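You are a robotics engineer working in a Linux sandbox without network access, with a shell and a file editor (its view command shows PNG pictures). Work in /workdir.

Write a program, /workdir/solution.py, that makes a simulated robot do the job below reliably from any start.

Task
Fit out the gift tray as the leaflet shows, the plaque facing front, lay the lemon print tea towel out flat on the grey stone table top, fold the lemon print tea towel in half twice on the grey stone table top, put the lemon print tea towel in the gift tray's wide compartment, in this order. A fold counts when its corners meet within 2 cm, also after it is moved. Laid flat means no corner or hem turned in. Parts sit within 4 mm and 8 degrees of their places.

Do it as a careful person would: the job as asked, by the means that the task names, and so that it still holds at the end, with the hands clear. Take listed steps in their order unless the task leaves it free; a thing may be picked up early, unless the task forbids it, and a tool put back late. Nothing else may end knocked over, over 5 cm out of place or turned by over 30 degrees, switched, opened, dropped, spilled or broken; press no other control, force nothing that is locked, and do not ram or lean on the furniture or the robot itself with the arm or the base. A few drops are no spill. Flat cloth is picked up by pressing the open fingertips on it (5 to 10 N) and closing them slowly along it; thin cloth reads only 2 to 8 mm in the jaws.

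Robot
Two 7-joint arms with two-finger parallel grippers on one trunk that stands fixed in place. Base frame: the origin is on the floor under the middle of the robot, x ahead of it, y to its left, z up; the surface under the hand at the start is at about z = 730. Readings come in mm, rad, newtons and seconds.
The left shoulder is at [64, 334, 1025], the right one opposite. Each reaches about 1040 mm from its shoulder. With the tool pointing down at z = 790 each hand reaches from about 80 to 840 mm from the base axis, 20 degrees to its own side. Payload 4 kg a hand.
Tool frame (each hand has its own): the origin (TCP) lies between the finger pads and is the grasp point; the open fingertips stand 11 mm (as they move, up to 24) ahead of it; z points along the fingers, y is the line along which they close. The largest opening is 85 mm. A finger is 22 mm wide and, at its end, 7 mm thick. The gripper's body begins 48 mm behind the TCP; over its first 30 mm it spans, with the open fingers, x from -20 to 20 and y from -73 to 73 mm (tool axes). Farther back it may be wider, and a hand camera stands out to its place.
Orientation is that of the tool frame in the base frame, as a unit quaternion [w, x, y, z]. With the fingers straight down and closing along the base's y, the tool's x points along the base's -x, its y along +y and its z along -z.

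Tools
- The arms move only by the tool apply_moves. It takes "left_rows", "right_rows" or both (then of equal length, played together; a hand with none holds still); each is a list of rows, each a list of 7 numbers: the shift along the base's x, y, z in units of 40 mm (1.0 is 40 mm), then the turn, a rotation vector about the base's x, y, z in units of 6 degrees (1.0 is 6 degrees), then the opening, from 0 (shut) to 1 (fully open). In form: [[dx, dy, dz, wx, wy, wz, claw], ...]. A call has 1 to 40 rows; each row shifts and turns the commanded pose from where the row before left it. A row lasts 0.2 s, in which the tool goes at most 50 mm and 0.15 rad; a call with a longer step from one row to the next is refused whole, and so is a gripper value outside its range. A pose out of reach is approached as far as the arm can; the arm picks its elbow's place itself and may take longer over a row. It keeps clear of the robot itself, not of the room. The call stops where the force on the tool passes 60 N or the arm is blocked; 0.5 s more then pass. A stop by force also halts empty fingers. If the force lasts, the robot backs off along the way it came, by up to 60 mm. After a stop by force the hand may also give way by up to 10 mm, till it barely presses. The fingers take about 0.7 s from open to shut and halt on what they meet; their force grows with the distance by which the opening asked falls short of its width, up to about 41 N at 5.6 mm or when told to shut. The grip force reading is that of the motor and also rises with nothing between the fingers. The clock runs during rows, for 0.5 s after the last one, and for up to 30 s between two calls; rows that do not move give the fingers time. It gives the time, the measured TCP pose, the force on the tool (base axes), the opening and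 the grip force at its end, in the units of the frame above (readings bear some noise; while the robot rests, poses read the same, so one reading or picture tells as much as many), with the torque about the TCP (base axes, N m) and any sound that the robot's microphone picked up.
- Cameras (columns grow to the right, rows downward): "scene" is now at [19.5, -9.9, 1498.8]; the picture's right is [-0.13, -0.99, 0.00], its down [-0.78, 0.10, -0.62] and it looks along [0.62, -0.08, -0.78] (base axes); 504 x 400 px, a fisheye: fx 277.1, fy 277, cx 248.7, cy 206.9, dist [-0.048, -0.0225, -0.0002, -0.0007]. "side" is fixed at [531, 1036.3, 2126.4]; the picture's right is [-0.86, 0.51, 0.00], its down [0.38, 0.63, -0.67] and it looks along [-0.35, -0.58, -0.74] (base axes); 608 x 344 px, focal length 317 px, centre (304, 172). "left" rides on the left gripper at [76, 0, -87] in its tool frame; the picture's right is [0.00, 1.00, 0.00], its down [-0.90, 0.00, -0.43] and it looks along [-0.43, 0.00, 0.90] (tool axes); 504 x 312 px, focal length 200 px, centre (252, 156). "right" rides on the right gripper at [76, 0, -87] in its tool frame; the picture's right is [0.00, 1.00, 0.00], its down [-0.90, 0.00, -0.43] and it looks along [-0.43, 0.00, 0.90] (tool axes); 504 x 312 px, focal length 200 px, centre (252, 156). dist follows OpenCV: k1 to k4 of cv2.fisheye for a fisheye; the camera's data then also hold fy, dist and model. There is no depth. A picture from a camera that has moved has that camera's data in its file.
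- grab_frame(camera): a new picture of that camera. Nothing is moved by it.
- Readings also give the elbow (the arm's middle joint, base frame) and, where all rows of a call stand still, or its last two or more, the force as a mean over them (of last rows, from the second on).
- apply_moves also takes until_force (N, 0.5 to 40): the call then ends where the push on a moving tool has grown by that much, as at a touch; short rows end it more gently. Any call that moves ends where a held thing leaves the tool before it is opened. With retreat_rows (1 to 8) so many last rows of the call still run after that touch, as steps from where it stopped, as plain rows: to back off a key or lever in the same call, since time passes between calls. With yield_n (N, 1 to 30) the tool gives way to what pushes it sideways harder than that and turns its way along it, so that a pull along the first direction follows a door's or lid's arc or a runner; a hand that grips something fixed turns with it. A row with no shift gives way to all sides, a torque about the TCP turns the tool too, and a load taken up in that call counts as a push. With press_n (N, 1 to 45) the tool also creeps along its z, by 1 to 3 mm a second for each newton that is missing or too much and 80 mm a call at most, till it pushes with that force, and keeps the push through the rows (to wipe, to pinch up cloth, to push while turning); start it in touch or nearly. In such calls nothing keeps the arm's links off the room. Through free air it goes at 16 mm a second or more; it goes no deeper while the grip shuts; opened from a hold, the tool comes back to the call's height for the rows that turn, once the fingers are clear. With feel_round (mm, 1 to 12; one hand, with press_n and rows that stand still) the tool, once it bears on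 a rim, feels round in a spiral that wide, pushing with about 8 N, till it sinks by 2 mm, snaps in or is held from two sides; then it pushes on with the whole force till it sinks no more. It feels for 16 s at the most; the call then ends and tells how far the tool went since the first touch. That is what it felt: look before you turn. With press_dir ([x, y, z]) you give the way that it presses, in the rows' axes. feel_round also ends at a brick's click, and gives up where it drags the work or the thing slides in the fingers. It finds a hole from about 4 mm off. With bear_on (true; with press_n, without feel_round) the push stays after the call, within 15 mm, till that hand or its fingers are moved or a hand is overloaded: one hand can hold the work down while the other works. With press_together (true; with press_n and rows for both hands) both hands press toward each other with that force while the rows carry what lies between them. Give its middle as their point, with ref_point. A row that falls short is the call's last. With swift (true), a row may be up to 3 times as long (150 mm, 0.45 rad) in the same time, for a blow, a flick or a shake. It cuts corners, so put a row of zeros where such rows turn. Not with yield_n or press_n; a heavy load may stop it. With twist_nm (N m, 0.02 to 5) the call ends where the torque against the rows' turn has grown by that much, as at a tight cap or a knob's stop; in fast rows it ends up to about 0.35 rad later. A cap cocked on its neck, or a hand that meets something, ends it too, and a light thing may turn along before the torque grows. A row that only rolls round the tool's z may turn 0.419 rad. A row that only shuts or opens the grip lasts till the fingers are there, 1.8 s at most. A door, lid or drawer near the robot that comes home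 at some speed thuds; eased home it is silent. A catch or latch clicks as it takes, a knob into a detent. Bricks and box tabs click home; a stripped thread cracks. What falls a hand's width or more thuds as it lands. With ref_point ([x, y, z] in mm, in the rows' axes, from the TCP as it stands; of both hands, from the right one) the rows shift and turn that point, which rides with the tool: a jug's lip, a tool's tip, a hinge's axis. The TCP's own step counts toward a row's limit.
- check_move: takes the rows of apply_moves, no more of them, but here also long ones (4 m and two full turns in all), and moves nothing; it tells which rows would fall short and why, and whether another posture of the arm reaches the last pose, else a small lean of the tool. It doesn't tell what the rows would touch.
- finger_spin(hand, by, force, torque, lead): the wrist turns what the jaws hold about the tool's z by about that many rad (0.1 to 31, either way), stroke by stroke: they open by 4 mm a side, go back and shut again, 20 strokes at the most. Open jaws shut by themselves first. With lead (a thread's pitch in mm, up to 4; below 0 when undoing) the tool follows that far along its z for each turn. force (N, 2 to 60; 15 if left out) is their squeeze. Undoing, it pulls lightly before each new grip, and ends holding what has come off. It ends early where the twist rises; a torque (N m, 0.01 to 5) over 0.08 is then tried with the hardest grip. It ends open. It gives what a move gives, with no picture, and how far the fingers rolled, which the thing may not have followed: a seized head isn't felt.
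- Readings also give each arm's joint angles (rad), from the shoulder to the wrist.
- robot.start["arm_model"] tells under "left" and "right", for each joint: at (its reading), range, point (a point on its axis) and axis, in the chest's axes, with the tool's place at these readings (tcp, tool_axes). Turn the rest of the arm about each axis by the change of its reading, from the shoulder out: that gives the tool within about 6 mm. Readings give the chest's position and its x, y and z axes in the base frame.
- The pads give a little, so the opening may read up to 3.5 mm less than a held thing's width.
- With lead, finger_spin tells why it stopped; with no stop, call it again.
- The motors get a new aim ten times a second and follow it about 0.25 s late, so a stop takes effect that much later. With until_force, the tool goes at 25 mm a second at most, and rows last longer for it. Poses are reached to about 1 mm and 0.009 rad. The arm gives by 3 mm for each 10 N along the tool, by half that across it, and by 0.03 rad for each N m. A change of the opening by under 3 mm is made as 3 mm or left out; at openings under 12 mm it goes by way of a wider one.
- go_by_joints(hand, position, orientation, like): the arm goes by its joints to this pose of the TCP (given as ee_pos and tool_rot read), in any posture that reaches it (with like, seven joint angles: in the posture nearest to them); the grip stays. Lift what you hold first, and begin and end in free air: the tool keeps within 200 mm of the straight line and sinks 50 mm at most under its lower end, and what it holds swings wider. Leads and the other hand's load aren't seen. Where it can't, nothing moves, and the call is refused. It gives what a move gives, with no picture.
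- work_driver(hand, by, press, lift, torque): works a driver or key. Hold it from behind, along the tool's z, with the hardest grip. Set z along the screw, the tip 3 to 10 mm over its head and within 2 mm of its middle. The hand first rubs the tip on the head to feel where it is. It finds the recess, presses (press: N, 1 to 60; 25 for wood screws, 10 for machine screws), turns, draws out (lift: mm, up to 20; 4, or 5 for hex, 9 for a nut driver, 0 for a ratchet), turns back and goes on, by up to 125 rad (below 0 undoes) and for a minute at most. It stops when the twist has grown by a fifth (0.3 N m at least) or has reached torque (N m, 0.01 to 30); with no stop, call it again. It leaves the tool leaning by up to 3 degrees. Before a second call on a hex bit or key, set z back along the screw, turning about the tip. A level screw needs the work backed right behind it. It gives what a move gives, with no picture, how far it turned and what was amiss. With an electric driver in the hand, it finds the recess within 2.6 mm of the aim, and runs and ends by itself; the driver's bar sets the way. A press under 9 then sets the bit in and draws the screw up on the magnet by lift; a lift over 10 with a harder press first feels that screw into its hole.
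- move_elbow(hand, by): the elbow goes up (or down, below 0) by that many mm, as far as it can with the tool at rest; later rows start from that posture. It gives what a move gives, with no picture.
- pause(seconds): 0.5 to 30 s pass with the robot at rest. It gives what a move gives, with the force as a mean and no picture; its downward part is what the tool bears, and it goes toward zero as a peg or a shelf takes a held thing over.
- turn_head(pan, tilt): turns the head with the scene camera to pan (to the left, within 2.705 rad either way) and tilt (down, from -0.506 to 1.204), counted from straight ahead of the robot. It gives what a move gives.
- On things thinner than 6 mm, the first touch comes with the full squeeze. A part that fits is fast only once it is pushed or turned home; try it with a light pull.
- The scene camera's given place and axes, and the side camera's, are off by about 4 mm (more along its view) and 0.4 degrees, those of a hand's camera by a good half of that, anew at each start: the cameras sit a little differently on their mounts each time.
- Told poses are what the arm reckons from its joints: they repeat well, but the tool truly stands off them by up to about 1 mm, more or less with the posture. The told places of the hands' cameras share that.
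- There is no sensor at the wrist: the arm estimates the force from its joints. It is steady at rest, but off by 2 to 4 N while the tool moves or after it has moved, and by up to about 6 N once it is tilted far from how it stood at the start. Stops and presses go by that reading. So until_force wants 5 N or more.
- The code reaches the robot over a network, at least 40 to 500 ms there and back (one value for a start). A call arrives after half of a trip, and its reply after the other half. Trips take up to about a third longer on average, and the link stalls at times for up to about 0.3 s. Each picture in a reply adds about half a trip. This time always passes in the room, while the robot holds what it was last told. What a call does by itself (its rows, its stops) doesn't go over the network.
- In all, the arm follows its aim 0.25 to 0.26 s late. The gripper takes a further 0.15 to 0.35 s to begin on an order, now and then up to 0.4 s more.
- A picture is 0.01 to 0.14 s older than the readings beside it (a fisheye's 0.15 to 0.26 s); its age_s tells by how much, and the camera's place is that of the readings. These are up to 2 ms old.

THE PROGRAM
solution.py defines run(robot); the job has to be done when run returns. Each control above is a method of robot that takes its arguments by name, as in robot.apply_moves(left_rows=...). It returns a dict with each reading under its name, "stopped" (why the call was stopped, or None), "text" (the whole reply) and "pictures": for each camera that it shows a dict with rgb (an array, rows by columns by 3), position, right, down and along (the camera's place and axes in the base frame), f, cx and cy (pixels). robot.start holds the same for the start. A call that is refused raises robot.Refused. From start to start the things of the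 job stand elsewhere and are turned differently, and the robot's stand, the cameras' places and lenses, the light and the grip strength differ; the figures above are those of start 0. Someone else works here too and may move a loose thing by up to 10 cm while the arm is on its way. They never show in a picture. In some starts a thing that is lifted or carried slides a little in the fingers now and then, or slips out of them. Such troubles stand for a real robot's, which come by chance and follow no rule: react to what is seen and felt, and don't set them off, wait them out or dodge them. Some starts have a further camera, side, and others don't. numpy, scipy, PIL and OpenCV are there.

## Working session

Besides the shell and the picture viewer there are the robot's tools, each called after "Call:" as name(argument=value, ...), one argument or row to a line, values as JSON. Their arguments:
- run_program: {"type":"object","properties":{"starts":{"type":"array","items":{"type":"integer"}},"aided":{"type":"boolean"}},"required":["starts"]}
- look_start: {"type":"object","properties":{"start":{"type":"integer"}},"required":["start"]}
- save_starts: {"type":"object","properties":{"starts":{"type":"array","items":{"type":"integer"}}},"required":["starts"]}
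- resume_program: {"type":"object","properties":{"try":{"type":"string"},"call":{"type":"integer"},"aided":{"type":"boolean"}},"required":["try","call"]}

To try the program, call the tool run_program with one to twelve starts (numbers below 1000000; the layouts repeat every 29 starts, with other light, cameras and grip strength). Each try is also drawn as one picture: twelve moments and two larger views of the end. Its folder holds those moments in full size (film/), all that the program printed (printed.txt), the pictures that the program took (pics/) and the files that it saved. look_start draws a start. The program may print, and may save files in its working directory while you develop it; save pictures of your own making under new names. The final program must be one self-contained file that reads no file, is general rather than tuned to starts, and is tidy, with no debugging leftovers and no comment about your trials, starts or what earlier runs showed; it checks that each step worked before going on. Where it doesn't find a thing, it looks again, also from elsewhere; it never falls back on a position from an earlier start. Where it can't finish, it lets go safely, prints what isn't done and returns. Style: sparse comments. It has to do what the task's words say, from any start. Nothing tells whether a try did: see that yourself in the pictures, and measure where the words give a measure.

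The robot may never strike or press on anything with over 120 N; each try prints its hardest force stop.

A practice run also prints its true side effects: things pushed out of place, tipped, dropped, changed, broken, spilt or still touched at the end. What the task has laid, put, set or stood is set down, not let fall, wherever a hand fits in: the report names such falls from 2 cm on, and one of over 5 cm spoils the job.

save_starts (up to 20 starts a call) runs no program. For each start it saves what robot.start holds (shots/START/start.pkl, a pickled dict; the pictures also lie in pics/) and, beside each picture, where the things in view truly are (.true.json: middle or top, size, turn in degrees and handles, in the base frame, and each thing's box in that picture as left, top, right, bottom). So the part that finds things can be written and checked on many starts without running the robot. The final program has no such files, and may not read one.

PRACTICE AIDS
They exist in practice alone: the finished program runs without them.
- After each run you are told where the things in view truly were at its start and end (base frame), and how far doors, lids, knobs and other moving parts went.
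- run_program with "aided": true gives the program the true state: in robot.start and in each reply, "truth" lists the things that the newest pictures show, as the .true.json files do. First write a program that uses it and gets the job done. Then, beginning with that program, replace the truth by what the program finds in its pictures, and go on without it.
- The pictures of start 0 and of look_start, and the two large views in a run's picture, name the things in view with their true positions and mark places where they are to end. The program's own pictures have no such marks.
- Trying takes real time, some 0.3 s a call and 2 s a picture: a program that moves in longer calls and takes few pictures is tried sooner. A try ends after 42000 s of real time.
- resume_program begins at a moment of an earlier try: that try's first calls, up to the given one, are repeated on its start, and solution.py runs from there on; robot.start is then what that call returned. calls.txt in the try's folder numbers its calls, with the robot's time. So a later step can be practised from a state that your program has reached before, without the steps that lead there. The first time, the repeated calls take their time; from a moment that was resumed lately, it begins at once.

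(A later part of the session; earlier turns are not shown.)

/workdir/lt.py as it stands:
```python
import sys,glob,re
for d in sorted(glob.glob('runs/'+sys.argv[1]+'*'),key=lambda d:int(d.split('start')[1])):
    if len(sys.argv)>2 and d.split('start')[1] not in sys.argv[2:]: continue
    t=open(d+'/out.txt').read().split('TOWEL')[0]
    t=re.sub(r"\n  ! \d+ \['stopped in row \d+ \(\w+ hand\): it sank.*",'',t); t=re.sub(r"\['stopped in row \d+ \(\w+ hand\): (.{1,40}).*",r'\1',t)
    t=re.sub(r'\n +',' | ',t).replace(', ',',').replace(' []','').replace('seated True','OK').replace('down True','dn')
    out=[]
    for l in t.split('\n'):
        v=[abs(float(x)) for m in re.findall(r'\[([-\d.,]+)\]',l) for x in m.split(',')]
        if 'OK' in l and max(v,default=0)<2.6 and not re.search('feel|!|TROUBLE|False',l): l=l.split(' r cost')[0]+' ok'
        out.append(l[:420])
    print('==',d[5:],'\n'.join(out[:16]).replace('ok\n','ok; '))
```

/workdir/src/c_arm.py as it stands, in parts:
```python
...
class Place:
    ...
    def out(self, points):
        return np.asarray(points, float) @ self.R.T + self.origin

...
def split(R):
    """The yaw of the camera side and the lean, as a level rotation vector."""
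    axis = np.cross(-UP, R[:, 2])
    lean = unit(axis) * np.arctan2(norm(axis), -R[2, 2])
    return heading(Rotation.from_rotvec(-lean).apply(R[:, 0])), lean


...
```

Call:
run_program(
  starts=[58,59,61,62,64,65,66,69,71,76,80,86],
  aided=true,
)

```text
start 58: the program ran to its end; ended at 972 s after 380 calls; force stops 0; side effects: none; picture: runs/022_start58/film.png
truly, at the start (base frame, mm): wooden gift tray middle [465.0, -780.0, 748.0], turned 173.0 degrees; tray divider middle [443.0, -98.0, 761.0], turned -68.0 degrees; blue gift cup middle [286.0, -14.0, 764.0], turned 73.0 degrees; yellow gift cup middle [380.0, 7.0, 764.0], turned 30.0 degrees; green gift cup middle [416.0, 103.0, 749.0], turned -119.0 degrees; citrus candle middle [472.0, 3.0, 764.0], turned 39.0 degrees; gift plaque middle [522.0, 30.0, 768.0], turned -68.0 degrees; lemon print tea towel middle [443.0, -405.0, 748.0], its own corners [[508.0, -369.0, 731.0], [385.0, -299.0, 731.0], [418.0, -552.0, 731.0], [574.0, -447.0, 731.0]], 32% lying open; grey stone table top top [634.0, -362.0, 730.0], turned 91.0 degrees; gift tray's wide compartment top [511.0, -786.0, 736.0], turned 173.0 degrees; cup board middle [420.0, -42.0, 740.0], turned -68.0 degrees
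truly, at the end (base frame, mm): wooden gift tray middle [464.0, -780.0, 748.0], turned 173.0 degrees; tray divider middle [410.0, -772.0, 759.0], turned 173.0 degrees; blue gift cup middle [287.0, -14.0, 764.0], turned 72.0 degrees; yellow gift cup middle [369.0, -728.0, 764.0], turned -113.0 degrees; green gift cup middle [362.0, -785.0, 764.0], turned -121.0 degrees; citrus candle middle [354.0, -842.0, 765.0], turned -45.0 degrees; gift plaque middle [349.0, -886.0, 768.0], turned 173.0 degrees; lemon print tea towel middle [483.0, -759.0, 752.0], its own corners [[411.0, -790.0, 737.0], [425.0, -846.0, 771.0], [427.0, -842.0, 737.0], [430.0, -762.0, 737.0]], 19% lying open; grey stone table top top [634.0, -362.0, 730.0], turned 91.0 degrees; gift tray's wide compartment top [510.0, -786.0, 736.0], turned 173.0 degrees; terracotta tile middle [414.0, 469.0, 734.0], turned -89.0 degrees; folded blue t-shirt middle [608.0, 462.0, 781.0], turned -89.0 degrees; folded blue t-shirt middle [609.0, 457.0, 761.0], turned -88.0 degrees; folded blue t-shirt middle [607.0, 463.0, 740.0], turned -90.0 degrees

start 59: the program ran to its end; ended at 952 s after 494 calls; force stops 0; side effects: none; picture: runs/022_start59/film.png
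truly, at the start (base frame, mm): wooden gift tray middle [509.0, -490.0, 748.0], turned 166.0 degrees; tray divider middle [460.0, 176.0, 761.0], turned -71.0 degrees; blue gift cup middle [479.0, 233.0, 764.0], turned 126.0 degrees; yellow gift cup middle [493.0, 328.0, 764.0], turned -86.0 degrees; green gift cup middle [313.0, 215.0, 764.0], turned -147.0 degrees; citrus candle middle [374.0, 284.0, 764.0], turned -24.0 degrees; gift plaque middle [546.0, 300.0, 768.0], turned -71.0 degrees; lemon print tea towel middle [486.0, -84.0, 749.0], its own corners [[571.0, -56.0, 731.0], [427.0, 23.0, 731.0], [437.0, -220.0, 731.0], [622.0, -195.0, 732.0]], 34% lying open; grey stone table top top [637.0, -68.0, 730.0], turned 93.0 degrees; gift tray's wide compartment top [554.0, -501.0, 736.0], turned 166.0 degrees; cup board middle [440.0, 233.0, 740.0], turned -71.0 degrees; gift tray leaflet middle [826.0, -336.0, 863.0], turned -80.0 degrees
truly, at the end (base frame, mm): wooden gift tray middle [509.0, -492.0, 748.0], turned 167.0 degrees; tray divider middle [455.0, -480.0, 759.0], turned 166.0 degrees; blue gift cup middle [609.0, 302.0, 749.0], turned 146.0 degrees; yellow gift cup middle [920.0, 331.0, 764.0], turned -102.0 degrees; green gift cup middle [715.0, 273.0, 764.0], turned -163.0 degrees; citrus candle middle [794.0, 322.0, 764.0], turned -40.0 degrees; gift plaque middle [383.0, -582.0, 768.0], turned 166.0 degrees; lemon print tea towel middle [468.0, 12.0, 733.0], its own corners [[635.0, 129.0, 731.0], [602.0, 128.0, 731.0], [288.0, 91.0, 733.0], [319.0, 113.0, 731.0]], 52% lying open; grey stone table top top [637.0, -68.0, 730.0], turned 93.0 degrees; gift tray's wide compartment top [553.0, -503.0, 736.0], turned 167.0 degrees; gift tray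 leaflet middle [826.0, -336.0, 863.0], turned -80.0 degrees; cup board middle [843.0, 254.0, 740.0], turned -87.0 degrees

start 61: the program ran to its end; ended at 663 s after 270 calls; force stops 0; side effects: none; picture: runs/022_start61/film.png
truly, at the start (base frame, mm): wooden gift tray middle [456.0, -607.0, 748.0], turned -91.0 degrees; tray divider middle [401.0, 90.0, 761.0], turned -85.0 degrees; blue gift cup middle [314.0, 125.0, 764.0], turned 125.0 degrees; yellow gift cup middle [397.0, 170.0, 764.0], turned 170.0 degrees; green gift cup middle [316.0, 201.0, 764.0], turned 10.0 degrees; citrus candle middle [467.0, 200.0, 764.0], turned -147.0 degrees; gift plaque middle [514.0, 189.0, 768.0], turned -85.0 degrees; lemon print tea towel middle [406.0, -251.0, 749.0], its own corners [[484.0, -201.0, 731.0], [350.0, -149.0, 731.0], [387.0, -391.0, 731.0], [544.0, -302.0, 731.0]], 30% lying open; grey stone table top top [636.0, -174.0, 730.0], turned 95.0 degrees; gift tray's wide compartment top [457.0, -561.0, 736.0], turned -91.0 degrees; cup board middle [395.0, 150.0, 740.0], turned -85.0 degrees
truly, at the end (base frame, mm): wooden gift tray middle [456.0, -607.0, 748.0], turned -91.0 degrees; tray divider middle [457.0, -662.0, 759.0], turned -91.0 degrees; blue gift cup middle [357.0, -707.0, 764.0], turned -180.0 degrees; yellow gift cup middle [416.0, -708.0, 764.0], turned -144.0 degrees; green gift cup middle [473.0, -708.0, 764.0], turned 69.0 degrees; citrus candle middle [532.0, -710.0, 765.0], turned -177.0 degrees; gift plaque middle [571.0, -710.0, 768.0], turned -90.0 degrees; lemon print tea towel middle [379.0, 26.0, 747.0], its own corners [[467.0, -9.0, 731.0], [480.0, 93.0, 731.0], [413.0, 91.0, 731.0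], [266.0, -113.0, 733.0]], 27% lying open; grey stone table top top [636.0, -174.0, 730.0], turned 95.0 degrees; gift tray's wide compartment top [457.0, -561.0, 736.0], turned -91.0 degrees; folded blue t-shirt middle [546.0, 646.0, 781.0], turned -85.0 degrees; folded blue t-shirt middle [547.0, 641.0, 761.0], turned -83.0 degrees; folded blue t-shirt middle [545.0, 647.0, 740.0], turned -86.0 degrees

start 62: the program ran to its end; ended at 823 s after 359 calls; force stops 0; side effects: none; picture: runs/022_start62/film.png
truly, at the start (base frame, mm): wooden gift tray middle [434.0, -818.0, 748.0], turned -79.0 degrees; tray divider middle [381.0, -124.0, 761.0], turned -86.0 degrees; blue gift cup middle [287.0, -85.0, 764.0], turned 152.0 degrees; yellow gift cup middle [375.0, -9.0, 764.0], turned -86.0 degrees; green gift cup middle [359.0, -83.0, 764.0], turned -13.0 degrees; citrus candle middle [440.0, -36.0, 764.0], turned 73.0 degrees; gift plaque middle [496.0, -27.0, 768.0], turned -86.0 degrees; lemon print tea towel middle [403.0, -366.0, 748.0], its own corners [[497.0, -334.0, 731.0], [353.0, -253.0, 731.0], [379.0, -492.0, 731.0], [528.0, -391.0, 737.0]], 33% lying open; grey stone table top top [620.0, -394.0, 730.0], turned 94.0 degrees; gift tray's wide compartment top [426.0, -773.0, 736.0], turned -79.0 degrees; folded blue t-shirt middle [553.0, 428.0, 781.0], turned -86.0 degrees; folded blue t-shirt middle [554.0, 423.0, 761.0], turned -85.0 degrees; folded blue t-shirt middle [552.0, 429.0, 740.0], turned -88.0 degrees; terracotta tile middle [359.0, 425.0, 734.0], turned -86.0 degrees; gift tray leaflet middle [805.0, -650.0, 863.0], turned -71.0 degrees
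truly, at the end (base frame, mm): wooden gift tray middle [408.0, -294.0, 748.0], turned -165.0 degrees; tray divider middle [355.0, -309.0, 759.0], turned 16.0 degrees; blue gift cup middle [284.0, -226.0, 764.0], turned 129.0 degrees; yellow gift cup middle [300.0, -282.0, 764.0], turned 163.0 degrees; green gift cup middle [315.0, -338.0, 764.0], turned -119.0 degrees; citrus candle middle [331.0, -395.0, 765.0], turned -30.0 degrees; gift plaque middle [342.0, -433.0, 768.0], turned -165.0 degrees; lemon print tea towel middle [419.0, 45.0, 734.0], its own corners [[366.0, -69.0, 731.0], [352.0, -62.0, 731.0], [349.0, -67.0, 732.0], [348.0, -67.0, 735.0]], 26% lying open; grey stone table top top [620.0, -394.0, 730.0], turned 94.0 degrees; gift tray's wide compartment top [452.0, -281.0, 736.0], turned -165.0 degrees; folded blue t-shirt middle [553.0, 428.0, 781.0], turned -86.0 degrees; folded blue t-shirt middle [554.0, 423.0, 761.0], turned -85.0 degrees; terracotta tile middle [359.0, 425.0, 734.0], turned -86.0 degrees; folded blue t-shirt middle [552.0, 429.0, 740.0], turned -88.0 degrees

start 64: the program ran to its end; ended at 675 s after 319 calls; force stops 0; side effects: none; picture: runs/022_start64/film.png
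truly, at the start (base frame, mm): wooden gift tray middle [484.0, -496.0, 748.0], turned -77.0 degrees; tray divider middle [415.0, 179.0, 761.0], turned -91.0 degrees; blue gift cup middle [308.0, 246.0, 764.0], turned -123.0 degrees; yellow gift cup middle [436.0, 292.0, 764.0], turned -12.0 degrees; green gift cup middle [348.0, 322.0, 764.0], turned 38.0 degrees; citrus candle middle [486.0, 221.0, 764.0], turned 81.0 degrees; gift plaque middle [539.0, 264.0, 768.0], turned -91.0 degrees; lemon print tea towel middle [403.0, -143.0, 747.0], its own corners [[495.0, -118.0, 731.0], [357.0, -33.0, 731.0], [356.0, -269.0, 731.0], [539.0, -195.0, 731.0]], 30% lying open; grey stone table top top [631.0, -101.0, 730.0], turned 91.0 degrees; gift tray's wide compartment top [474.0, -451.0, 736.0], turned -77.0 degrees; cup board middle [417.0, 239.0, 740.0], turned -91.0 degrees; gift tray leaflet middle [839.0, -359.0, 863.0], turned -85.0 degrees
truly, at the end (base frame, mm): wooden gift tray middle [485.0, -497.0, 748.0], turned -77.0 degrees; tray divider middle [498.0, -549.0, 759.0], turned -77.0 degrees; blue gift cup middle [411.0, -617.0, 764.0], turned -143.0 degrees; yellow gift cup middle [468.0, -604.0, 764.0], turned -122.0 degrees; green gift cup middle [524.0, -591.0, 764.0], turned -39.0 degrees; citrus candle middle [581.0, -578.0, 765.0], turned -106.0 degrees; gift plaque middle [621.0, -570.0, 768.0], turned -77.0 degrees; lemon print tea towel middle [569.0, -26.0, 736.0], its own corners [[609.0, 234.0, 751.0], [661.0, -201.0, 731.0], [380.0, -216.0, 740.0], [565.0, 1.0, 731.0]], 44% lying open; grey stone table top top [631.0, -101.0, 730.0], turned 91.0 degrees; gift tray's wide compartment top [475.0, -452.0, 736.0], turned -77.0 degrees

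start 65: the program ran to its end; ended at 739 s after 284 calls; force stops 0; side effects: none; picture: runs/022_start65/film.png
truly, at the start (base frame, mm): wooden gift tray middle [403.0, -730.0, 748.0], turned -7.0 degrees; tray divider middle [412.0, -18.0, 761.0], turned -85.0 degrees; blue gift cup middle [358.0, 23.0, 764.0], turned 141.0 degrees; yellow gift cup middle [416.0, 167.0, 749.0], turned -135.0 degrees; green gift cup middle [287.0, 165.0, 749.0], turned -33.0 degrees; citrus candle middle [484.0, 26.0, 764.0], turned -4.0 degrees; gift plaque middle [526.0, 79.0, 768.0], turned -85.0 degrees; lemon print tea towel middle [341.0, -320.0, 751.0], its own corners [[431.0, -318.0, 731.0], [328.0, -194.0, 731.0], [274.0, -433.0, 731.0], [440.0, -325.0, 749.0]], 28% lying open; grey stone table top top [597.0, -311.0, 730.0], turned 85.0 degrees; gift tray's wide compartment top [357.0, -724.0, 736.0], turned -7.0 degrees; cup board middle [407.0, 41.0, 740.0], turned -85.0 degrees
truly, at the end (base frame, mm): wooden gift tray middle [403.0, -730.0, 748.0], turned -7.0 degrees; tray divider middle [458.0, -736.0, 759.0], turned -7.0 degrees; blue gift cup middle [491.0, -840.0, 764.0], turned -152.0 degrees; yellow gift cup middle [498.0, -782.0, 764.0], turned -155.0 degrees; green gift cup middle [505.0, -724.0, 764.0], turned 69.0 degrees; citrus candle middle [513.0, -668.0, 765.0], turned -71.0 degrees; gift plaque middle [518.0, -627.0, 768.0], turned -7.0 degrees; lemon print tea towel middle [563.0, -53.0, 739.0], its own corners [[645.0, -217.0, 736.0], [627.0, 200.0, 747.0], [486.0, 0.0, 734.0], [407.0, -238.0, 731.0]], 41% lying open; grey stone table top top [597.0, -311.0, 730.0], turned 85.0 degrees; gift tray's wide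 compartment top [357.0, -724.0, 736.0], turned -7.0 degrees; folded blue t-shirt middle [649.0, 512.0, 781.0], turned -94.0 degrees; folded blue t-shirt middle [649.0, 507.0, 761.0], turned -93.0 degrees; folded blue t-shirt middle [648.0, 513.0, 740.0], turned -96.0 degrees; terracotta tile middle [456.0, 537.0, 734.0], turned -95.0 degrees

start 66: the program ran to its end; ended at 755 s after 361 calls; force stops 0; side effects: none; picture: runs/022_start66/film.png
truly, at the start (base frame, mm): wooden gift tray middle [508.0, -489.0, 748.0], turned -85.0 degrees; tray divider middle [437.0, 225.0, 761.0], turned -87.0 degrees; blue gift cup middle [381.0, 287.0, 764.0], turned -87.0 degrees; yellow gift cup middle [433.0, 340.0, 764.0], turned -87.0 degrees; green gift cup middle [362.0, 355.0, 764.0], turned -169.0 degrees; citrus candle middle [491.0, 320.0, 764.0], turned -92.0 degrees; gift plaque middle [554.0, 319.0, 768.0], turned -87.0 degrees; lemon print tea towel middle [445.0, -79.0, 749.0], its own corners [[531.0, -48.0, 731.0], [384.0, 27.0, 731.0], [411.0, -221.0, 731.0], [568.0, -87.0, 736.0]], 30% lying open; grey stone table top top [663.0, -63.0, 730.0], turned 92.0 degrees; gift tray's wide compartment top [504.0, -444.0, 736.0], turned -85.0 degrees; cup board middle [433.0, 285.0, 740.0], turned -87.0 degrees
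truly, at the end (base frame, mm): wooden gift tray middle [461.0, -272.0, 748.0], turned -176.0 degrees; tray divider middle [407.0, -276.0, 759.0], turned -176.0 degrees; blue gift cup middle [354.0, -180.0, 764.0], turned 39.0 degrees; yellow gift cup middle [358.0, -238.0, 764.0], turned 114.0 degrees; green gift cup middle [361.0, -296.0, 764.0], turned -52.0 degrees; citrus candle middle [365.0, -355.0, 765.0], turned 70.0 degrees; gift plaque middle [368.0, -390.0, 768.0], turned -176.0 degrees; lemon print tea towel middle [476.0, 98.0, 740.0], its own corners [[468.0, -37.0, 731.0], [534.0, 94.0, 731.0], [395.0, 26.0, 731.0], [422.0, -40.0, 733.0]], 29% lying open; grey stone table top top [663.0, -63.0, 730.0], turned 92.0 degrees; gift tray's wide compartment top [507.0, -269.0, 736.0], turned -176.0 degrees; terracotta tile middle [430.0, 764.0, 734.0], turned -88.0 degrees; folded blue t-shirt middle [624.0, 761.0, 781.0], turned -88.0 degrees; folded blue t-shirt middle [625.0, 756.0, 761.0], turned -87.0 degrees; folded blue t-shirt middle [623.0, 762.0, 740.0], turned -90.0 degrees

start 69: the program ran to its end; ended at 727 s after 259 calls; force stops 0; side effects: none; picture: runs/022_start69/film.png
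truly, at the start (base frame, mm): wooden gift tray middle [388.0, -876.0, 748.0], turned -94.0 degrees; tray divider middle [441.0, -171.0, 761.0], turned -84.0 degrees; blue gift cup middle [416.0, -123.0, 764.0], turned 23.0 degrees; yellow gift cup middle [263.0, -44.0, 756.0], turned -165.0 degrees; green gift cup middle [367.0, -42.0, 764.0], turned -115.0 degrees; citrus candle middle [306.0, -117.0, 764.0], turned 162.0 degrees; gift plaque middle [554.0, -71.0, 768.0], turned -84.0 degrees; lemon print tea towel middle [332.0, -526.0, 748.0], its own corners [[411.0, -506.0, 731.0], [301.0, -406.0, 731.0], [295.0, -654.0, 731.0], [440.0, -551.0, 731.0]], 28% lying open; grey stone table top top [582.0, -498.0, 730.0], turned 85.0 degrees; gift tray's wide compartment top [391.0, -830.0, 736.0], turned -94.0 degrees; cup board middle [435.0, -111.0, 740.0], turned -84.0 degrees; terracotta tile middle [444.0, 350.0, 734.0], turned -95.0 degrees; gift tray leaflet middle [784.0, -758.0, 863.0], turned -99.0 degrees
truly, at the end (base frame, mm): wooden gift tray middle [389.0, -877.0, 748.0], turned -94.0 degrees; tray divider middle [386.0, -931.0, 759.0], turned 86.0 degrees; blue gift cup middle [284.0, -971.0, 764.0], turned -175.0 degrees; yellow gift cup middle [342.0, -974.0, 764.0], turned -4.0 degrees; green gift cup middle [400.0, -979.0, 764.0], turned -179.0 degrees; citrus candle middle [458.0, -983.0, 765.0], turned -6.0 degrees; gift plaque middle [498.0, -985.0, 768.0], turned -94.0 degrees; lemon print tea towel middle [543.0, -196.0, 740.0], its own corners [[626.0, -364.0, 731.0], [630.0, 56.0, 731.0], [589.0, -213.0, 731.0], [384.0, -373.0, 731.0]], 40% lying open; grey stone table top top [582.0, -498.0, 730.0], turned 85.0 degrees; gift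 tray's wide compartment top [392.0, -831.0, 736.0], turned -94.0 degrees; folded blue t-shirt middle [637.0, 324.0, 781.0], turned -95.0 degrees; folded blue t-shirt middle [637.0, 319.0, 761.0], turned -93.0 degrees; folded blue t-shirt middle [636.0, 326.0, 740.0], turned -96.0 degrees; terracotta tile middle [444.0, 350.0, 734.0], turned -95.0 degrees

start 71: the program ran to its end; ended at 776 s after 307 calls; force stops 0; side effects: none; picture: runs/022_start71/film.png
truly, at the start (base frame, mm): wooden gift tray middle [502.0, -428.0, 748.0], turned -92.0 degrees; tray divider middle [396.0, 250.0, 761.0], turned -75.0 degrees; blue gift cup middle [295.0, 284.0, 764.0], turned 10.0 degrees; yellow gift cup middle [371.0, 389.0, 764.0], turned -102.0 degrees; green gift cup middle [297.0, 357.0, 764.0], turned -63.0 degrees; citrus candle middle [424.0, 314.0, 764.0], turned -107.0 degrees; gift plaque middle [491.0, 366.0, 768.0], turned -75.0 degrees; lemon print tea towel middle [461.0, -45.0, 749.0], its own corners [[548.0, -1.0, 731.0], [401.0, 63.0, 731.0], [432.0, -179.0, 731.0], [614.0, -73.0, 731.0]], 32% lying open; grey stone table top top [632.0, -22.0, 730.0], turned 95.0 degrees; gift tray's wide compartment top [504.0, -382.0, 736.0], turned -92.0 degrees; cup board middle [380.0, 308.0, 740.0], turned -75.0 degrees
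truly, at the end (base frame, mm): wooden gift tray middle [502.0, -429.0, 748.0], turned -92.0 degrees; tray divider middle [501.0, -484.0, 759.0], turned -92.0 degrees; blue gift cup middle [731.0, 342.0, 757.0], turned -1.0 degrees; yellow gift cup middle [832.0, 423.0, 764.0], turned -112.0 degrees; green gift cup middle [754.0, 404.0, 764.0], turned -73.0 degrees; citrus candle middle [806.0, 341.0, 764.0], turned -108.0 degrees; gift plaque middle [593.0, -349.0, 738.0], turned 125.0 degrees; lemon print tea towel middle [542.0, 30.0, 740.0], its own corners [[506.0, -20.0, 731.0], [634.0, 237.0, 732.0], [456.0, 34.0, 738.0], [662.0, -174.0, 737.0]], 40% lying open; grey stone table top top [632.0, -22.0, 730.0], turned 95.0 degrees; gift tray's wide compartment top [504.0, -383.0, 736.0], turned -92.0 degrees

start 76: the program ran to its end; ended at 1022 s after 447 calls; force stops 0; side effects: none; picture: runs/022_start76/film.png
truly, at the start (base frame, mm): wooden gift tray middle [535.0, -527.0, 748.0], turned -82.0 degrees; tray divider middle [396.0, 158.0, 761.0], turned -86.0 degrees; blue gift cup middle [256.0, 333.0, 749.0], turned 1.0 degrees; yellow gift cup middle [417.0, 300.0, 764.0], turned -97.0 degrees; green gift cup middle [444.0, 220.0, 764.0], turned 2.0 degrees; citrus candle middle [503.0, 349.0, 749.0], turned -158.0 degrees; gift plaque middle [512.0, 254.0, 768.0], turned -86.0 degrees; lemon print tea towel middle [386.0, -83.0, 747.0], its own corners [[467.0, -66.0, 731.0], [354.0, 28.0, 731.0], [348.0, -219.0, 731.0], [483.0, -92.0, 734.0]], 30% lying open; grey stone table top top [624.0, -113.0, 730.0], turned 94.0 degrees; gift tray's wide compartment top [529.0, -481.0, 736.0], turned -82.0 degrees; cup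 board middle [392.0, 218.0, 740.0], turned -86.0 degrees; gift tray leaflet middle [832.0, -382.0, 863.0], turned -95.0 degrees
truly, at the end (base frame, mm): wooden gift tray middle [426.0, -288.0, 748.0], turned -164.0 degrees; tray divider middle [374.0, -304.0, 759.0], turned -164.0 degrees; blue gift cup middle [256.0, 333.0, 749.0], turned 1.0 degrees; yellow gift cup middle [849.0, 330.0, 764.0], turned -96.0 degrees; green gift cup middle [817.0, 276.0, 764.0], turned 3.0 degrees; citrus candle middle [506.0, 350.0, 749.0], turned -125.0 degrees; gift plaque middle [362.0, -424.0, 768.0], turned -164.0 degrees; lemon print tea towel middle [430.0, 83.0, 742.0], its own corners [[402.0, -61.0, 737.0], [372.0, 23.0, 731.0], [297.0, 103.0, 731.0], [369.0, -29.0, 731.0]], 30% lying open; grey stone table top top [624.0, -113.0, 730.0], turned 94.0 degrees; gift tray's wide compartment top [470.0, -275.0, 736.0], turned -164.0 degrees; folded blue t-shirt middle [557.0, 709.0, 781.0], turned -86.0 degrees; folded blue t-shirt middle [558.0, 704.0, 761.0], turned -85.0 degrees; terracotta tile middle [362.0, 706.0, 734.0], turned -86.0 degrees; folded blue t-shirt middle [556.0, 710.0, 740.0], turned -88.0 degrees

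start 80: the program ran to its end; ended at 692 s after 267 calls; force stops 0; side effects: none; picture: runs/022_start80/film.png
truly, at the start (base frame, mm): wooden gift tray middle [379.0, -824.0, 748.0], turned -98.0 degrees; tray divider middle [404.0, -121.0, 761.0], turned -94.0 degrees; blue gift cup middle [356.0, -53.0, 764.0], turned -94.0 degrees; yellow gift cup middle [295.0, -66.0, 764.0], turned 179.0 degrees; green gift cup middle [375.0, 18.0, 764.0], turned 149.0 degrees; citrus candle middle [478.0, -40.0, 764.0], turned 104.0 degrees; gift plaque middle [531.0, -41.0, 768.0], turned -94.0 degrees; lemon print tea towel middle [369.0, -438.0, 748.0], its own corners [[456.0, -414.0, 731.0], [336.0, -317.0, 731.0], [320.0, -567.0, 731.0], [479.0, -455.0, 731.0]], 30% lying open; grey stone table top top [593.0, -425.0, 730.0], turned 85.0 degrees; gift tray's wide compartment top [385.0, -778.0, 736.0], turned -98.0 degrees; cup board middle [408.0, -61.0, 740.0], turned -94.0 degrees
truly, at the end (base frame, mm): wooden gift tray middle [379.0, -824.0, 748.0], turned -98.0 degrees; tray divider middle [372.0, -879.0, 759.0], turned -98.0 degrees; blue gift cup middle [268.0, -911.0, 764.0], turned -80.0 degrees; yellow gift cup middle [325.0, -919.0, 764.0], turned -143.0 degrees; green gift cup middle [383.0, -927.0, 764.0], turned 112.0 degrees; citrus candle middle [440.0, -935.0, 765.0], turned 67.0 degrees; lemon print tea towel middle [505.0, -214.0, 744.0], its own corners [[652.0, -69.0, 731.0], [376.0, -205.0, 731.0], [433.0, -284.0, 757.0], [660.0, -240.0, 732.0]], 30% lying open; grey stone table top top [593.0, -425.0, 730.0], turned 85.0 degrees; gift tray's wide compartment top [386.0, -779.0, 736.0], turned -98.0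 degrees; folded blue t-shirt middle [651.0, 397.0, 781.0], turned -95.0 degrees; folded blue t-shirt middle [651.0, 392.0, 761.0], turned -94.0 degrees; folded blue t-shirt middle [650.0, 398.0, 740.0], turned -96.0 degrees; terracotta tile middle [458.0, 423.0, 734.0], turned -95.0 degrees; cup board middle [848.0, -102.0, 740.0], turned -95.0 degrees

start 86: the program ran to its end; ended at 1000 s after 421 calls; force stops 0; side effects: none; picture: runs/022_start86/film.png
truly, at the start (base frame, mm): wooden gift tray middle [455.0, -429.0, 748.0], turned -105.0 degrees; tray divider middle [406.0, 243.0, 761.0], turned -92.0 degrees; blue gift cup middle [356.0, 310.0, 764.0], turned -92.0 degrees; yellow gift cup middle [466.0, 381.0, 764.0], turned 21.0 degrees; green gift cup middle [344.0, 431.0, 749.0], turned -172.0 degrees; citrus candle middle [479.0, 282.0, 764.0], turned -4.0 degrees; gift plaque middle [531.0, 328.0, 768.0], turned -92.0 degrees; lemon print tea towel middle [381.0, 36.0, 749.0], its own corners [[472.0, 42.0, 731.0], [353.0, 150.0, 731.0], [330.0, -84.0, 731.0], [491.0, 27.0, 742.0]], 30% lying open; grey stone table top top [608.0, -48.0, 730.0], turned 88.0 degrees; gift tray's wide compartment top [467.0, -385.0, 736.0], turned -105.0 degrees; cup board middle [408.0, 303.0, 740.0], turned -92.0 degrees; gift tray leaflet middle [798.0, -391.0, 863.0], turned -82.0 degrees
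truly, at the end (base frame, mm): wooden gift tray middle [399.0, -300.0, 748.0], turned -162.0 degrees; tray divider middle [347.0, -318.0, 759.0], turned -162.0 degrees; blue gift cup middle [273.0, -238.0, 764.0], turned -120.0 degrees; yellow gift cup middle [291.0, -294.0, 764.0], turned 57.0 degrees; green gift cup middle [309.0, -349.0, 764.0], turned -81.0 degrees; citrus candle middle [328.0, -404.0, 765.0], turned 105.0 degrees; gift plaque middle [339.0, -438.0, 768.0], turned -162.0 degrees; lemon print tea towel middle [438.0, 64.0, 734.0], its own corners [[369.0, 171.0, 731.0], [382.0, 174.0, 731.0], [364.0, 172.0, 736.0], [365.0, 170.0, 732.0]], 26% lying open; grey stone table top top [608.0, -48.0, 730.0], turned 88.0 degrees; gift tray's wide compartment top [443.0, -286.0, 736.0], turned -162.0 degrees; folded blue t-shirt middle [618.0, 777.0, 781.0], turned -92.0 degrees; terracotta tile middle [424.0, 792.0, 734.0], turned -92.0 degrees; folded blue t-shirt middle [618.0, 771.0, 761.0], turned -90.0 degrees
```

```bash
cd /workdir; python lt.py 022
```

```text
== 022_start58 divider ok; plaque ok; candle ok; stock ['blue cup']
green cup r cost 2.9 -40 w41 bench0 c97 | see [-0.6,0.4,-0.3] tilt79/79
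green cup ok; stock ['blue cup']
yellow cup ok; TRAY FAILED the board with the parts is not to be seen
DONE t 347.3 real 757

== 022_start59 stock ['divider','plaque']
divider ok; stock ['plaque','blue cup']
plaque r cost 3.4 40 w4 bench0 c51 | see [-0.7,1.4,0.0]
plaque r cost 0.0 0 w4 seat c67 | see [-0.2,-0.4,0.0] | dn -0.2 | unconfirmed 0.00 [-3.5,-6.0,0.0] true [-0.4,0.4,0.0] | seated False [-0.5,1.6,0.0] 0 | TROUBLE plaque does not sit right c90 [215.0,-261.0,132.0] 84.9 | peer 0.78 [-0.4,0.1,0.0] | unconfirmed 0.00 [-3.5,-6.0,0.0] true [-0.3,0.4,0.0] | seated False [-0.5,1.6,0.0] 0
plaque r cost 0.0 0 w4 seat c97 | see [-0.3,0.2,0.0] | dn -0.2 | unconfirmed 0.00 [-3.5,-6.0,0.0] true [-0.3,0.4,0.0] | seated False [-0.2,0.6,0.0] 0 | TROUBLE plaque does not sit right c123 [216.0,-261.0,132.0] 85.2 | peer 0.77 [-0.1,0.2,0.0] | unconfirmed 0.00 [-3.5,-6.0,0.0] true [-0.6,0.4,0.0] | seated False [-0.2,0.6,0.0] 0
plaque r cost 0.0 0 w4 seat c130 | see [-0.2,0.3,0.0] | dn 0.1 | unconfirmed 0.00 [-3.5,-6.0,0.0] true [-0.2,0.3,0.0] | seated False [-0.2,0.6,0.0] 1 | TROUBLE plaque does not sit right c153 [214.0,-260.0,131.0] 84.9 | peer 0.77 [0.1,0.4,0.0] | unconfirmed 0.00 [-3.5,-6.0,0.0] true [-0.4,0.3,0.0] | seated False [-0.2,0.6,0.0] 1
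plaque r cost 0.0 0 w4 seat c160 | see [0.1,0.4,0.0] | dn -0.4 | unconfirmed 0.00 [-3.5,-6.0,0.0] true [0.1,0.6,0.0] | seated False [-0.2,0.6,0.0] 0 | TROUBLE plaque does not sit right c184 [214.0,-260.0,132.0] 85.2 | peer 0.76 [0.3,0.7,0.1] tilt0/2 | unconfirmed 0.00 [-3.5,-6.0,0.0] true [-0.0,0.4,0.0] | seated False [-0.2,0.6,0.0] 0
plaque r cost 0.0 0 w4 seat c191 | see [0.5,0.3,0.1] tilt0/2 | dn -0.5 | unconfirmed 0.00 [-3.5,-6.0,0.0] true [-1.2,0.3,0.0] | seated False [1.3,0.8,0.0] 0 | TROUBLE plaque does not sit right c216 [214.0,-262.0,133.0] 85.2 | peer 0.77 [-0.4,1.0,0.0] | unconfirmed 0.00 [-3.5,-6.0,0.0] true [-1.0,0.4,0.0] | seated False [1.3,0.8,0.0] 0
plaque r cost 0.0 0 w4 seat c223 | see [-0.4,0.9,0.0] | dn 0.0 | unconfirmed 0.00 [-3.5,-6.0,0.0] true [0.1,0.6,0.0] | seated False [1.6,-0.2,0.0] 0 | TROUBLE plaque does not sit right c249 [214.0,-262.0,132.0] 85.2 | peer 0.77 [-0.3,0.3,0.0] | unconfirmed 0.00 [-3.5,-6.0,0.0] true [-0.0,0.4,0.0] | seated False [1.6,-0.2,0.0] 0
plaque r cost 0.0 0 w4 seat c256 | see [-0.2,0.1,0.0] | dn 0.0 | unconfirmed 0.00 [-3.5,-6.0,0.0] true [0.9,0.7,0.0] | seated False [1.8,-1.2,0.0] 0 | TROUBLE plaque does not sit right c279 [213.0,-262.0,132.0] 85.2 | peer 0.78 [0.5,0.6,0.0] | unconfirmed 0.00 [-3.5,-6.0,0.0] true [0.8,0.6,0.0] | seated False [1.8,-1.2,0.0] 0
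plaque r cost 0.0 0 w4 seat c286 | see [0.1,0.6,0.0] | dn -0.1 | unconfirmed 0.00 [-3.5,-6.0,0.0] true [-0.4,1.2,0.0] | seated False [2.5,0.0,0.0] 0 | TROUBLE plaque does not sit right c311 [214.0,-262.0,132.0] 85.2 | peer 0.77 [-0.0,0.2,0.0] | unconfirmed 0.00 [-3.5,-6.0,0.0] true [-0.7,1.3,0.0] | seated False [2.5,0.0,0.0] 0
plaque r cost 0.0 0 w4 seat c318 | see [-0.3,0.3,0.0] | dn -0.2 | unconfirmed 0.00 [-3.5,-6.0,0.0] true [-0.5,1.0,0.0] | seated False [2.5,0.0,0.0] 0 | TROUBLE plaque does not sit right c341 [214.0,-262.0,132.0] 85.2
TRAY FAILED the plaque is not in its place
DONE t 520.5 real 1164

== 022_start61 divider ok; plaque ok; candle ok; green cup ok; stock ['blue cup']
yellow cup ok; blue cup r cost 0.0 0 w41 seat c160 | unconfirmed 0.17 [19.8,-29.6,0.0] true [56.4,-7.2,0.0] | TROUBLE blue cup is not where it was c162 [105.0,323.0,98.0] 62.7 | peer 0.96 [-0.5,-0.4,0.0]
blue cup ok; DONE t 416.7 real 894

== 022_start62 divider ok; plaque r cost 0.2 20 w4 seat c48 | see [1.2,-0.1,0.0] | dn 0.2 | OK [2.9,-0.5,0.0] 0
candle ok; green cup ok; yellow cup ok; blue cup ok; DONE t 314.3 real 695

== 022_start64 divider ok; plaque r cost 2.2 20 w4 bench0 c57 | see [0.3,-0.3,0.0]
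plaque r cost 0.0 0 w4 seat c73 | see [0.4,0.4,0.0] | dn -0.2 | OK [2.7,-0.1,0.0] 0
candle ok; green cup ok; yellow cup ok; blue cup ok; DONE t 357.1 real 803

== 022_start65 divider ok; plaque ok; candle ok; green cup r cost 3.4 50 w41 bench0 c92 | see [-0.1,-2.7,-0.3] tilt79/79
green cup ok; yellow cup l cost 4.5 30 w41 bench0 c131 | see [1.0,-2.3,-0.3] tilt79/79
yellow cup ok; blue cup ok; DONE t 415.1 real 905

== 022_start66 divider r cost 0.0 0 w6 seat c39 | see [-1.1,1.2,0.0] | dn -1.2 ['press_n','feel_round'] | OK [0.1,-0.7,-0.0] 0
plaque r cost 2.9 -30 w4 bench0 c62 | see [0.1,-0.9,0.0]
plaque ok; candle ok; green cup ok; yellow cup ok; blue cup ok; DONE t 388.0 real 865

== 022_start69 divider ok; plaque ok; candle ok; green cup ok; yellow cup ok; blue cup ok; DONE t 419.4 real 928

== 022_start71 divider ok; stock ['blue cup']
plaque r cost 2.8 -40 w4 bench0 c49 | see [-0.3,1.0,0.0] | ! 58 the held thing left the tool; the comman | TROUBLE ing slips out of the fingers c58 [248.0,-342.0,151.0] 0.0 | peer 0.25 [156.0,732.5,-160.2] tilt90/24 | ! 75 the arm was blocked (upper arm on someth | ! 78 the arm was blocked (upper arm on someth | peer 0.86 [-0.0,-0.7,0.2] tilt90/90 | TROUBLE plaque cannot be reached c83 [272.0,-380.0,94.0] 85.1 | ! 89
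TRAY FAILED the plaque is not to be seen
DONE t 382.2 real 740

== 022_start76 divider ok; plaque r cost 2.2 20 w4 bench0 c58 | see [-0.8,-0.5,0.0]
plaque r cost 0.0 0 w4 seat c75 | see [-0.4,0.4,0.0] | ! 86 the held thing left the tool; the comman | TROUBLE ing slips out of the fingers c86 [294.0,-378.0,149.0] 0.0 | peer 0.81 [0.0,-0.3,0.0]
plaque r cost 0.0 0 w4 seat c93 | see [-0.0,-0.5,0.0] | ! 104 the held thing left the tool; the comman | TROUBLE ing slips out of the fingers c104 [285.0,-363.0,115.0] 0.0 | peer 0.82 [-0.2,0.4,0.0]
plaque ok; candle l cost 5.2 40 w39 bench0 c137 | unconfirmed 0.97 [10.7,-15.4,0.0] true [1.1,0.3,-0.3] tilt84/90 | TROUBLE candle is not where it was c141 [208.0,-348.0,352.0] 85.2 | peer 0.96 [0.8,-0.5,-0.3] tilt84/90
candle l cost 5.2 40 w39 bench0 c150 | unconfirmed 0.95 [8.9,-12.6,0.0] true [0.8,-0.5,-0.3] tilt84/90 | TROUBLE candle is not where it was c154 [207.0,-349.0,353.0] 85.2 | peer 0.96 [0.6,-0.5,-0.3] tilt84/90
candle l cost 5.2 40 w39 bench0 c164 | unconfirmed 0.96 [9.5,-13.6,0.0] true [0.6,-0.5,-0.3] tilt84/90 | TROUBLE candle is not where it was c169 [207.0,-349.0,353.0] 85.2 | peer 0.96 [0.8,-0.5,-0.3] tilt84/90
candle l cost 5.2 40 w39 bench0 c180 | unconfirmed 0.96 [10.0,-14.7,0.0] true [0.8,-0.5,-0.3] tilt84/90 | TROUBLE candle is not where it was c184 [208.0,-349.0,353.0] 85.2 | peer 0.96 [0.7,-0.4,-0.3] tilt84/90
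candle l cost 5.2 40 w39 bench0 c194 | unconfirmed 0.96 [9.0,-13.0,0.0] true [0.7,-0.4,-0.3] tilt84/90 | TROUBLE candle is not where it was c198 [208.0,-349.0,354.0] 85.2 | peer 0.96 [0.7,-0.4,-0.3] tilt84/90
candle l cost 5.2 40 w39 bench0 c208 | unconfirmed 0.96 [9.4,-14.0,0.0] true [0.7,-0.4,-0.3] tilt84/90 | TROUBLE candle is not where it was c213 [207.0,-351.0,355.0] 85.2 | peer 0.96 [0.8,-0.6,-0.3] tilt84/90
candle l cost 5.2 40 w39 bench0 c224 | unconfirmed 0.96 [9.7,-14.4,0.0] true [0.8,-0.6,-0.3] tilt84/90 | TROUBLE candle is not where it was c229 [207.0,-350.0,356.0] 85.2 | peer 0.96 [0.8,-0.5,-0.3] tilt84/90
candle l cost 5.2 40 w39 bench0 c241 | unconfirmed 0.96 [9.9,-14.6,0.0] true [0.8,-0.5,-0.3] tilt84/90 | TROUBLE candle is not where it was c245 [208.0,-349.0,350.0] 85.2 | peer 0.96 [0.9,-0.4,-0.3] tilt84/90
candle l cost 5.2 40 w39 bench0 c254 | unconfirmed 0.96 [9.9,-14.0,0.0] true [0.9,-0.4,-0.3] tilt84/90 | TROUBLE candle is not where it was c258 [207.0,-349.0,351.0] 85.2 | peer 0.96 [1.0,-0.3,-0.3] tilt84/90
candle l cost 5.2 40 w39 bench0 c268 | unconfirmed 0.96 [10.0,-15.2,0.0] true [1.0,-0.3,-0.3] tilt84/90 | TROUBLE candle is not where it was c273 [208.0,-349.0,351.0] 85.2
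TRAY FAILED the candle is not in its place
== 022_start80 divider r cost 0.0 0 w6 seat c24 | see [-0.1,2.4,0.0] | down False 14.1 ['press_n','feel_round']
divider r cost 0.0 0 w6 seat c42 | see [-0.6,-4.5,0.0] | dn -0.8 ['press_n','feel_round'] | OK [1.4,0.7,0.0] 0
plaque ok; candle ok; green cup ok; yellow cup ok; blue cup ok; DONE t 403.8 real 918

== 022_start86 divider r cost 0.0 0 w6 seat c29 | see [-0.0,-1.3,0.0] | dn -1.6 ['press_n','feel_round'] | OK [1.3,2.4,0.0] 0
plaque r cost 2.4 -30 w4 bench0 c53 | see [-0.9,-0.9,0.0]
plaque ok; candle r cost 0.2 -20 w39 seat c100 | see [-0.7,-0.2,1.0] | dn 0.1 | OK [1.0,2.8,2.0] 0
green cup l cost 4.4 30 w41 bench0 c131 | see [2.4,-0.2,-0.3] tilt78/79
green cup ok; yellow cup ok; blue cup ok; DONE t 469.4 real 995
```

```bash
cd /workdir && cat > lg.py <<'E'
import sys,glob,re
for d in sorted(glob.glob('runs/'+sys.argv[1]+'*'),key=lambda d:int(d.split('start')[1].split('_')[0])):
    if len(sys.argv)>2 and d.split('start')[1] not in sys.argv[2:]: continue
    t=open(d+'/out.txt').read().split('TOWEL')[-1]
    t=re.sub(r' t=\d+ r=\d+ \[\[.*?\]\] ([\d.]+) \S+ \S+',r' o\1',t)
    t=re.sub(r"\n  ! (\d+) \[.(.{1,70}).*",r' !\1 \2',t)
    t=re.sub(r'\n +',' | ',t).replace('pinch ','').replace('right ','R').replace('left ','L').replace(', ',',').replace('carried ','').replace('span ','').replace('0.','.').replace('  ',' ')
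    t=re.sub(r'/\d\d\b','',t).replace(' | ','|').replace(' c=',' c')
    print('==',d[5:],t[:2600])
E
python lg.py 022 58 59 61 62 64 65
```

```text
== 022_start58 |slid board seen [-5.6,1.4,.4] 436 -22 F 6 
S1r a=.31 n=0 c173 o.32|open|R4.0|[2.9] |[2.9] 
S2r a=.29 n=0 c184 o.28|R1.4|[4.0] 
S3l a=.31 n=1 c191 o.28|L4.0/4|[2.9,4.0] 214|[2.9,4.0] 357 taut|[2.9,4.0] 352 
S4r a=.36 n=2 c201 o.49|R2.3|shake away [0,1]|[2.3,2.3] 326|[2.3,2.3] 368|[2.3,2.3] 366 
S5r a=.42 n=1 c214 o.45|R2.9/8|L4.0|shake away [0,1]|[3.2,2.9] 272|[3.2,2.9] 354|[3.2,2.9] 352 
S6r a=.55 n=3 c230 o.56|open|R4.3/9|[3.2] 
S7l a=.33 n=2 c237 o.27|L2.3|[2.3,3.2] 201|[2.3,3.2] 450|[2.3,2.9] 448 
S8r a=.42 n=3 c247 o.56|R2.3/9|shake away [1,1]|[2.3,2.3] 345|[2.3,2.3] 359|[2.3,2.3] 357 
S9r a=.98 n=4 [294,445,304,446] [2,4,5,4] hem=1.00 c262 o1.0
SPREAD True 307|R2.9/5 L2.9/6|[2.9,2.9] 277 
HANG c271 o.07|[2.9,2.9] 277 
LAID c274 o.5
S10r a=.49 n=2 c283 o.51
FOLD1 [316. 229.] [2,10,305,306,313,314]|R4.3/5 L4.3|[4.3,4.3] 179 
HANG c293 o.09|[5.2,4.9] 179 
LAID c296 o.25
S11r a=.25 n=2 c303 o.27
FOLD2 [165. 247.] [5,16,27,27,31,33]|slid tray seen [1.4,1.1,-.0] 532 7 F 4 
S12r a=.27 n=2 c330 o.27
{'opening': 56.0,'outside': -12.0,'roll': .0,'sliding': 0}|R5.9 L7.6|[7.6,2.3] 183 
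HANG c340 o.11|[7.6,2.3] 183 
LAID c343 o.18
END c348 o.19
TRAY [27,34,56,69,81,94]|slid tray seen [.6,-.8,.1] 532 -8 F 4|slid board seen [-6.9,-1.0,-.1] 431 21 F 5 
HOME c380 o.19

== 022_start59 |slid board seen [-2.0,3.0,.5] 404 -17 F 3 
S1r a=.35 n=0 c360 o.34|open|R6.3/9|[5.1] |[5.1] 
S2r a=.32 n=0 c370 o.29|R11.7|[3.9] 
S3l a=.30 n=0 c378 o.23|L2.7/4|[2.1,3.9] 215|[4.5,3.6] 424 taut|[2.1,3.9] 419 
S4r a=.33 n=2 c389 o.45|R2.7/5|shake away [0,1]|[1.5,2.7] 328|[1.5,2.7] 365|[1.5,2.7] 363 
S5r a=.86 n=2 c402 o.84|R3.6/5|L6.3|shake toward [0,1]|[2.4,1.5] 360|carry failed the towel slips out of the fingers|[2.4,.0] 378|put_down Slipped: the towel slips out of the fingers
S6r a=.26 n=0 c419 o.25|open|R3.3/6|[3.3] |[3.3] 
S7r a=.32 n=1 c431 o.29|R.0/0
S8r a=.19 n=1 c439 o.3|R3.3/4|[2.7] 
S9l a=.39 n=0 c447 o.28|L2.7/8|[2.7,2.7] 241|[2.7,3.6] 437|[2.7,3.3] 435 
S10r a=.44 n=2 c459 o.54|R3.3/3|shake away [0,1]|[2.7,3.3] 354|[2.7,3.3] 358|[2.7,3.3] 356 
S11r a=.90 n=3 c474 o.89
SPREAD False 355|R3.3/5 L2.4|[2.4,2.7] 269 
HANG c483 o.09|[2.4,2.7] 269 
LAID c486 o.5 !489 Lhand out of reach,approached as far as the arm can: row 2 (row 2 !490 Lhand out of reach,approached as far as the arm can: row 1 (row 1 !491 Lhand out of reach,approached as far as the arm can: row 1 (row 1 !492 Lhand out of reach,approached as far as the arm can: row 1 (row 1 !493 Lhand out of reach,approached as far as the arm can: row 1 (row 1 !494 Lhand out of reach,approached as far as the arm can: row 1 (row 1|self.wait("left")|~~~~~~~~~^^^^^^^^|File "solution.py",line 1659,in wait|self.travel(h,*self.holding(h,spot,self.arm[h].azimuth(spot)),self.floor() + 200,JAW)|~~~~~~~~~~~^^^^^^^^^^^^^^^^^^^^^^^^^^^^^^^^^^^^^^^^^^^^^^^^^^^^^^^^^^^^^^^^^^^^^^^^^^^^^^^|File "solution.py",line 468,in travel|raise Trouble(f"the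 {h} hand does not get to {np.round(p)}")
<run_path>.Trouble: the Lhand does not get to [ 517. 434. 1053.]


== 022_start61 |slid board seen [1.6,-7.2,-.0] 444 0 F 3 
S1r a=.29 n=1 c208 o.3|open|R4.0|[3.6] 
S2l a=.31 n=1 c216 o.29|L2.3|[2.3,3.6] 248|[2.3,3.6] 391 taut|[2.3,3.6] 386 
S3r a=.44 n=2 c227 o.54|R1.7/6|shake away [1,1] !232 stopped in row 12 (Rhand): the held thing Lthe tool; the comm|carry failed a thing slips out of the fingers|[2.3,.0] 315|put_down Slipped: a thing slips out of the fingers
S4r a=.32 n=1 c239 o.33|open|R2.6/4|[2.6] 
S5l a=.31 n=0 c246 o.27|L4.3|[4.0,2.6] 289|[4.0,3.3] 404 taut|[4.0,3.3] 399 
S6r a=.45 n=2 c256 o.56|R2.0/4|shake away [0,1] !261 stopped in row 10 (Rhand): the held thing Lthe tool; the comm|carry failed a thing slips out of the fingers|[4.0,.3] 289|put_down Slipped: a thing slips out of the fingers
S7r a=.26 n=1 c270 o.27
SPREAD False 215

== 022_start62 |slid board seen [.6,1.8,.1] 444 -1 F 3 
S1r a=.35 n=1 c177 o.33|open|R6.8|[2.5] 
S2l a=.29 n=0 c186 o.28|L2.9/7|[2.9,2.5] 268|[3.2,2.9] 453|[3.2,2.9] 451 
S3r a=.64 n=3 c199 o.74|R.0/2
S4r a=.64 n=2 c207 o.73|R2.5|shake away [0,1]|[2.9,2.5] 320|[2.9,2.5] 349|[2.9,2.5] 347 
S5r a=.93 n=2 c220 o.94|R1.1
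S6r a=.93 n=3 c232 o.95|R2.9|L4.0|shake away [1,1]|[2.9,2.9] 330|[3.2,2.9] 347 taut|[2.9,2.9] 342 
S7r a=.94 n=3 c249 o.96|R2.9/6|L3.6/4|shake away [1,1]|[2.5,2.5] 344|[2.5,2.5] 360|[2.5,2.5] 358 
S8r a=.99 n=4 [311,429,313,453] [6,2,4,1] hem=1.00 c265 o1.0
SPREAD True 266|R2.5 L2.5|[2.5,2.5] 277 
HANG c275 o.07|[2.5,2.5] 277 
LAID c278 o.48
S9r a=.50 n=2 c287 o.51
FOLD1 [317. 231.] [5,5,316,316,317,317]|R4.4 L5.1|[4.8,4.4] 184 
HANG c296 o.06|[5.5,4.8] 184 
LAID c299 o.24
S10r a=.26 n=1 c306 o.26
FOLD2 [162. 24.] [3,6,8,16,17,19]|slid tray seen [1.6,-.9,-.4] 557 -97 F 5|slid tray seen [1.5,1.7,.2] 79 -28 F 5|slid tray seen [7.9,-6.2,4.7] 50 -26 F 4|slid tray seen [.3,2.3,-.5] 56 -14 F 4 
Traceback (most recent call last):|File "solution.py",line 2071,in run|try: f(robot)|~^^^^^^^|File "solution.py",line 2200,in run|tray=g.tray; g.shift_tray(g.serving_place()); cloth=g.view_bed(g.fold_place().origin,300)|~~~~~~~~~~~~^^^^^^^^^^^^^^^^^^^|File "solution.py",line 1444,in shift_tray|raise Trouble("the tray does not slide")
<run_path>.Trouble: the tray does not slide


== 022_start64 |slid board seen [-.5,-.4,-.5] 434 2 F 4|slid board seen [.0,1.1,-.8] 214 2 F 4 
S1r a=.30 n=0 c231 o.3|open|R3.8|[3.5] |[3.5] 
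S2r a=.32 n=0 c241 o.29|R3.8/8|[3.5] 
S3l a=.31 n=0 c249 o.24|L4.8/5|[3.2,3.8] 180|[3.2,3.8] 339 taut|[3.2,3.8] 334 
S4r a=.41 n=1 c260 o.49|R.6
S5r a=.45 n=1 c268 o.49|R2.6|shake away [0,1]|[3.2,2.6] 285|[3.5,2.6] 341 taut|[3.5,2.6] 336 
S6r a=.50 n=2 c281 o.51|open|R2.9/4|[2.6] 
S7l a=.34 n=2 c288 o.28|L1.3
S8l a=.34 n=2 c295 o.27|L2.6|[2.6,2.6] 230|[2.6,2.6] 437|[2.6,2.6] 435 
S9r a=.46 n=3 c307 o.57|R2.6|shake away [1,1]|[2.6,2.6] 329|[2.6,2.6] 348 taut|[2.6,2.6] 343 
S10r a=.43 n=1 c319 o.44
SPREAD False 272

== 022_start65 |slid board seen [-7.6,6.3,.1] 435 -9 F 6 
S1r a=.31 n=0 c200 o.28|open|R6.0/8 !204 stopped in row 3 (Rhand): the held thing Lthe tool; the comma|carry failed a thing slips out of the fingers|[.0] |put_down Slipped: a thing slips out of the fingers
S2r a=.30 n=0 c209 o.28|open|R3.9|[2.7] |[2.7] 
S3r a=.27 n=0 c220 o.26|R3.9|[3.6] 
S4l a=.19 n=1 c227 o.21|L2.4|[2.4,3.6] 138|[2.4,2.7] 367 taut|[2.4,3.3] 362 
S5r a=.30 n=1 c237 o.37|R3.3/4|shake away [1,0]|[2.1,2.4] 264|[2.4,2.4] 359|[2.1,2.4] 357 
S6r a=.47 n=2 c251 o.48|open|R2.4|[2.4] 
S7l a=.41 n=1 c258 o.36|L2.7|[2.7,2.4] 317|[2.7,2.4] 443|[2.7,2.4] 441 
S8r a=.45 n=2 c270 o.57|R2.1|shake away [1,1]|[2.7,2.1] 324|[3.3,2.1] 348 taut|[2.7,2.1] 343 
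S9r a=.40 n=1 c284 o.41
SPREAD False 290
```

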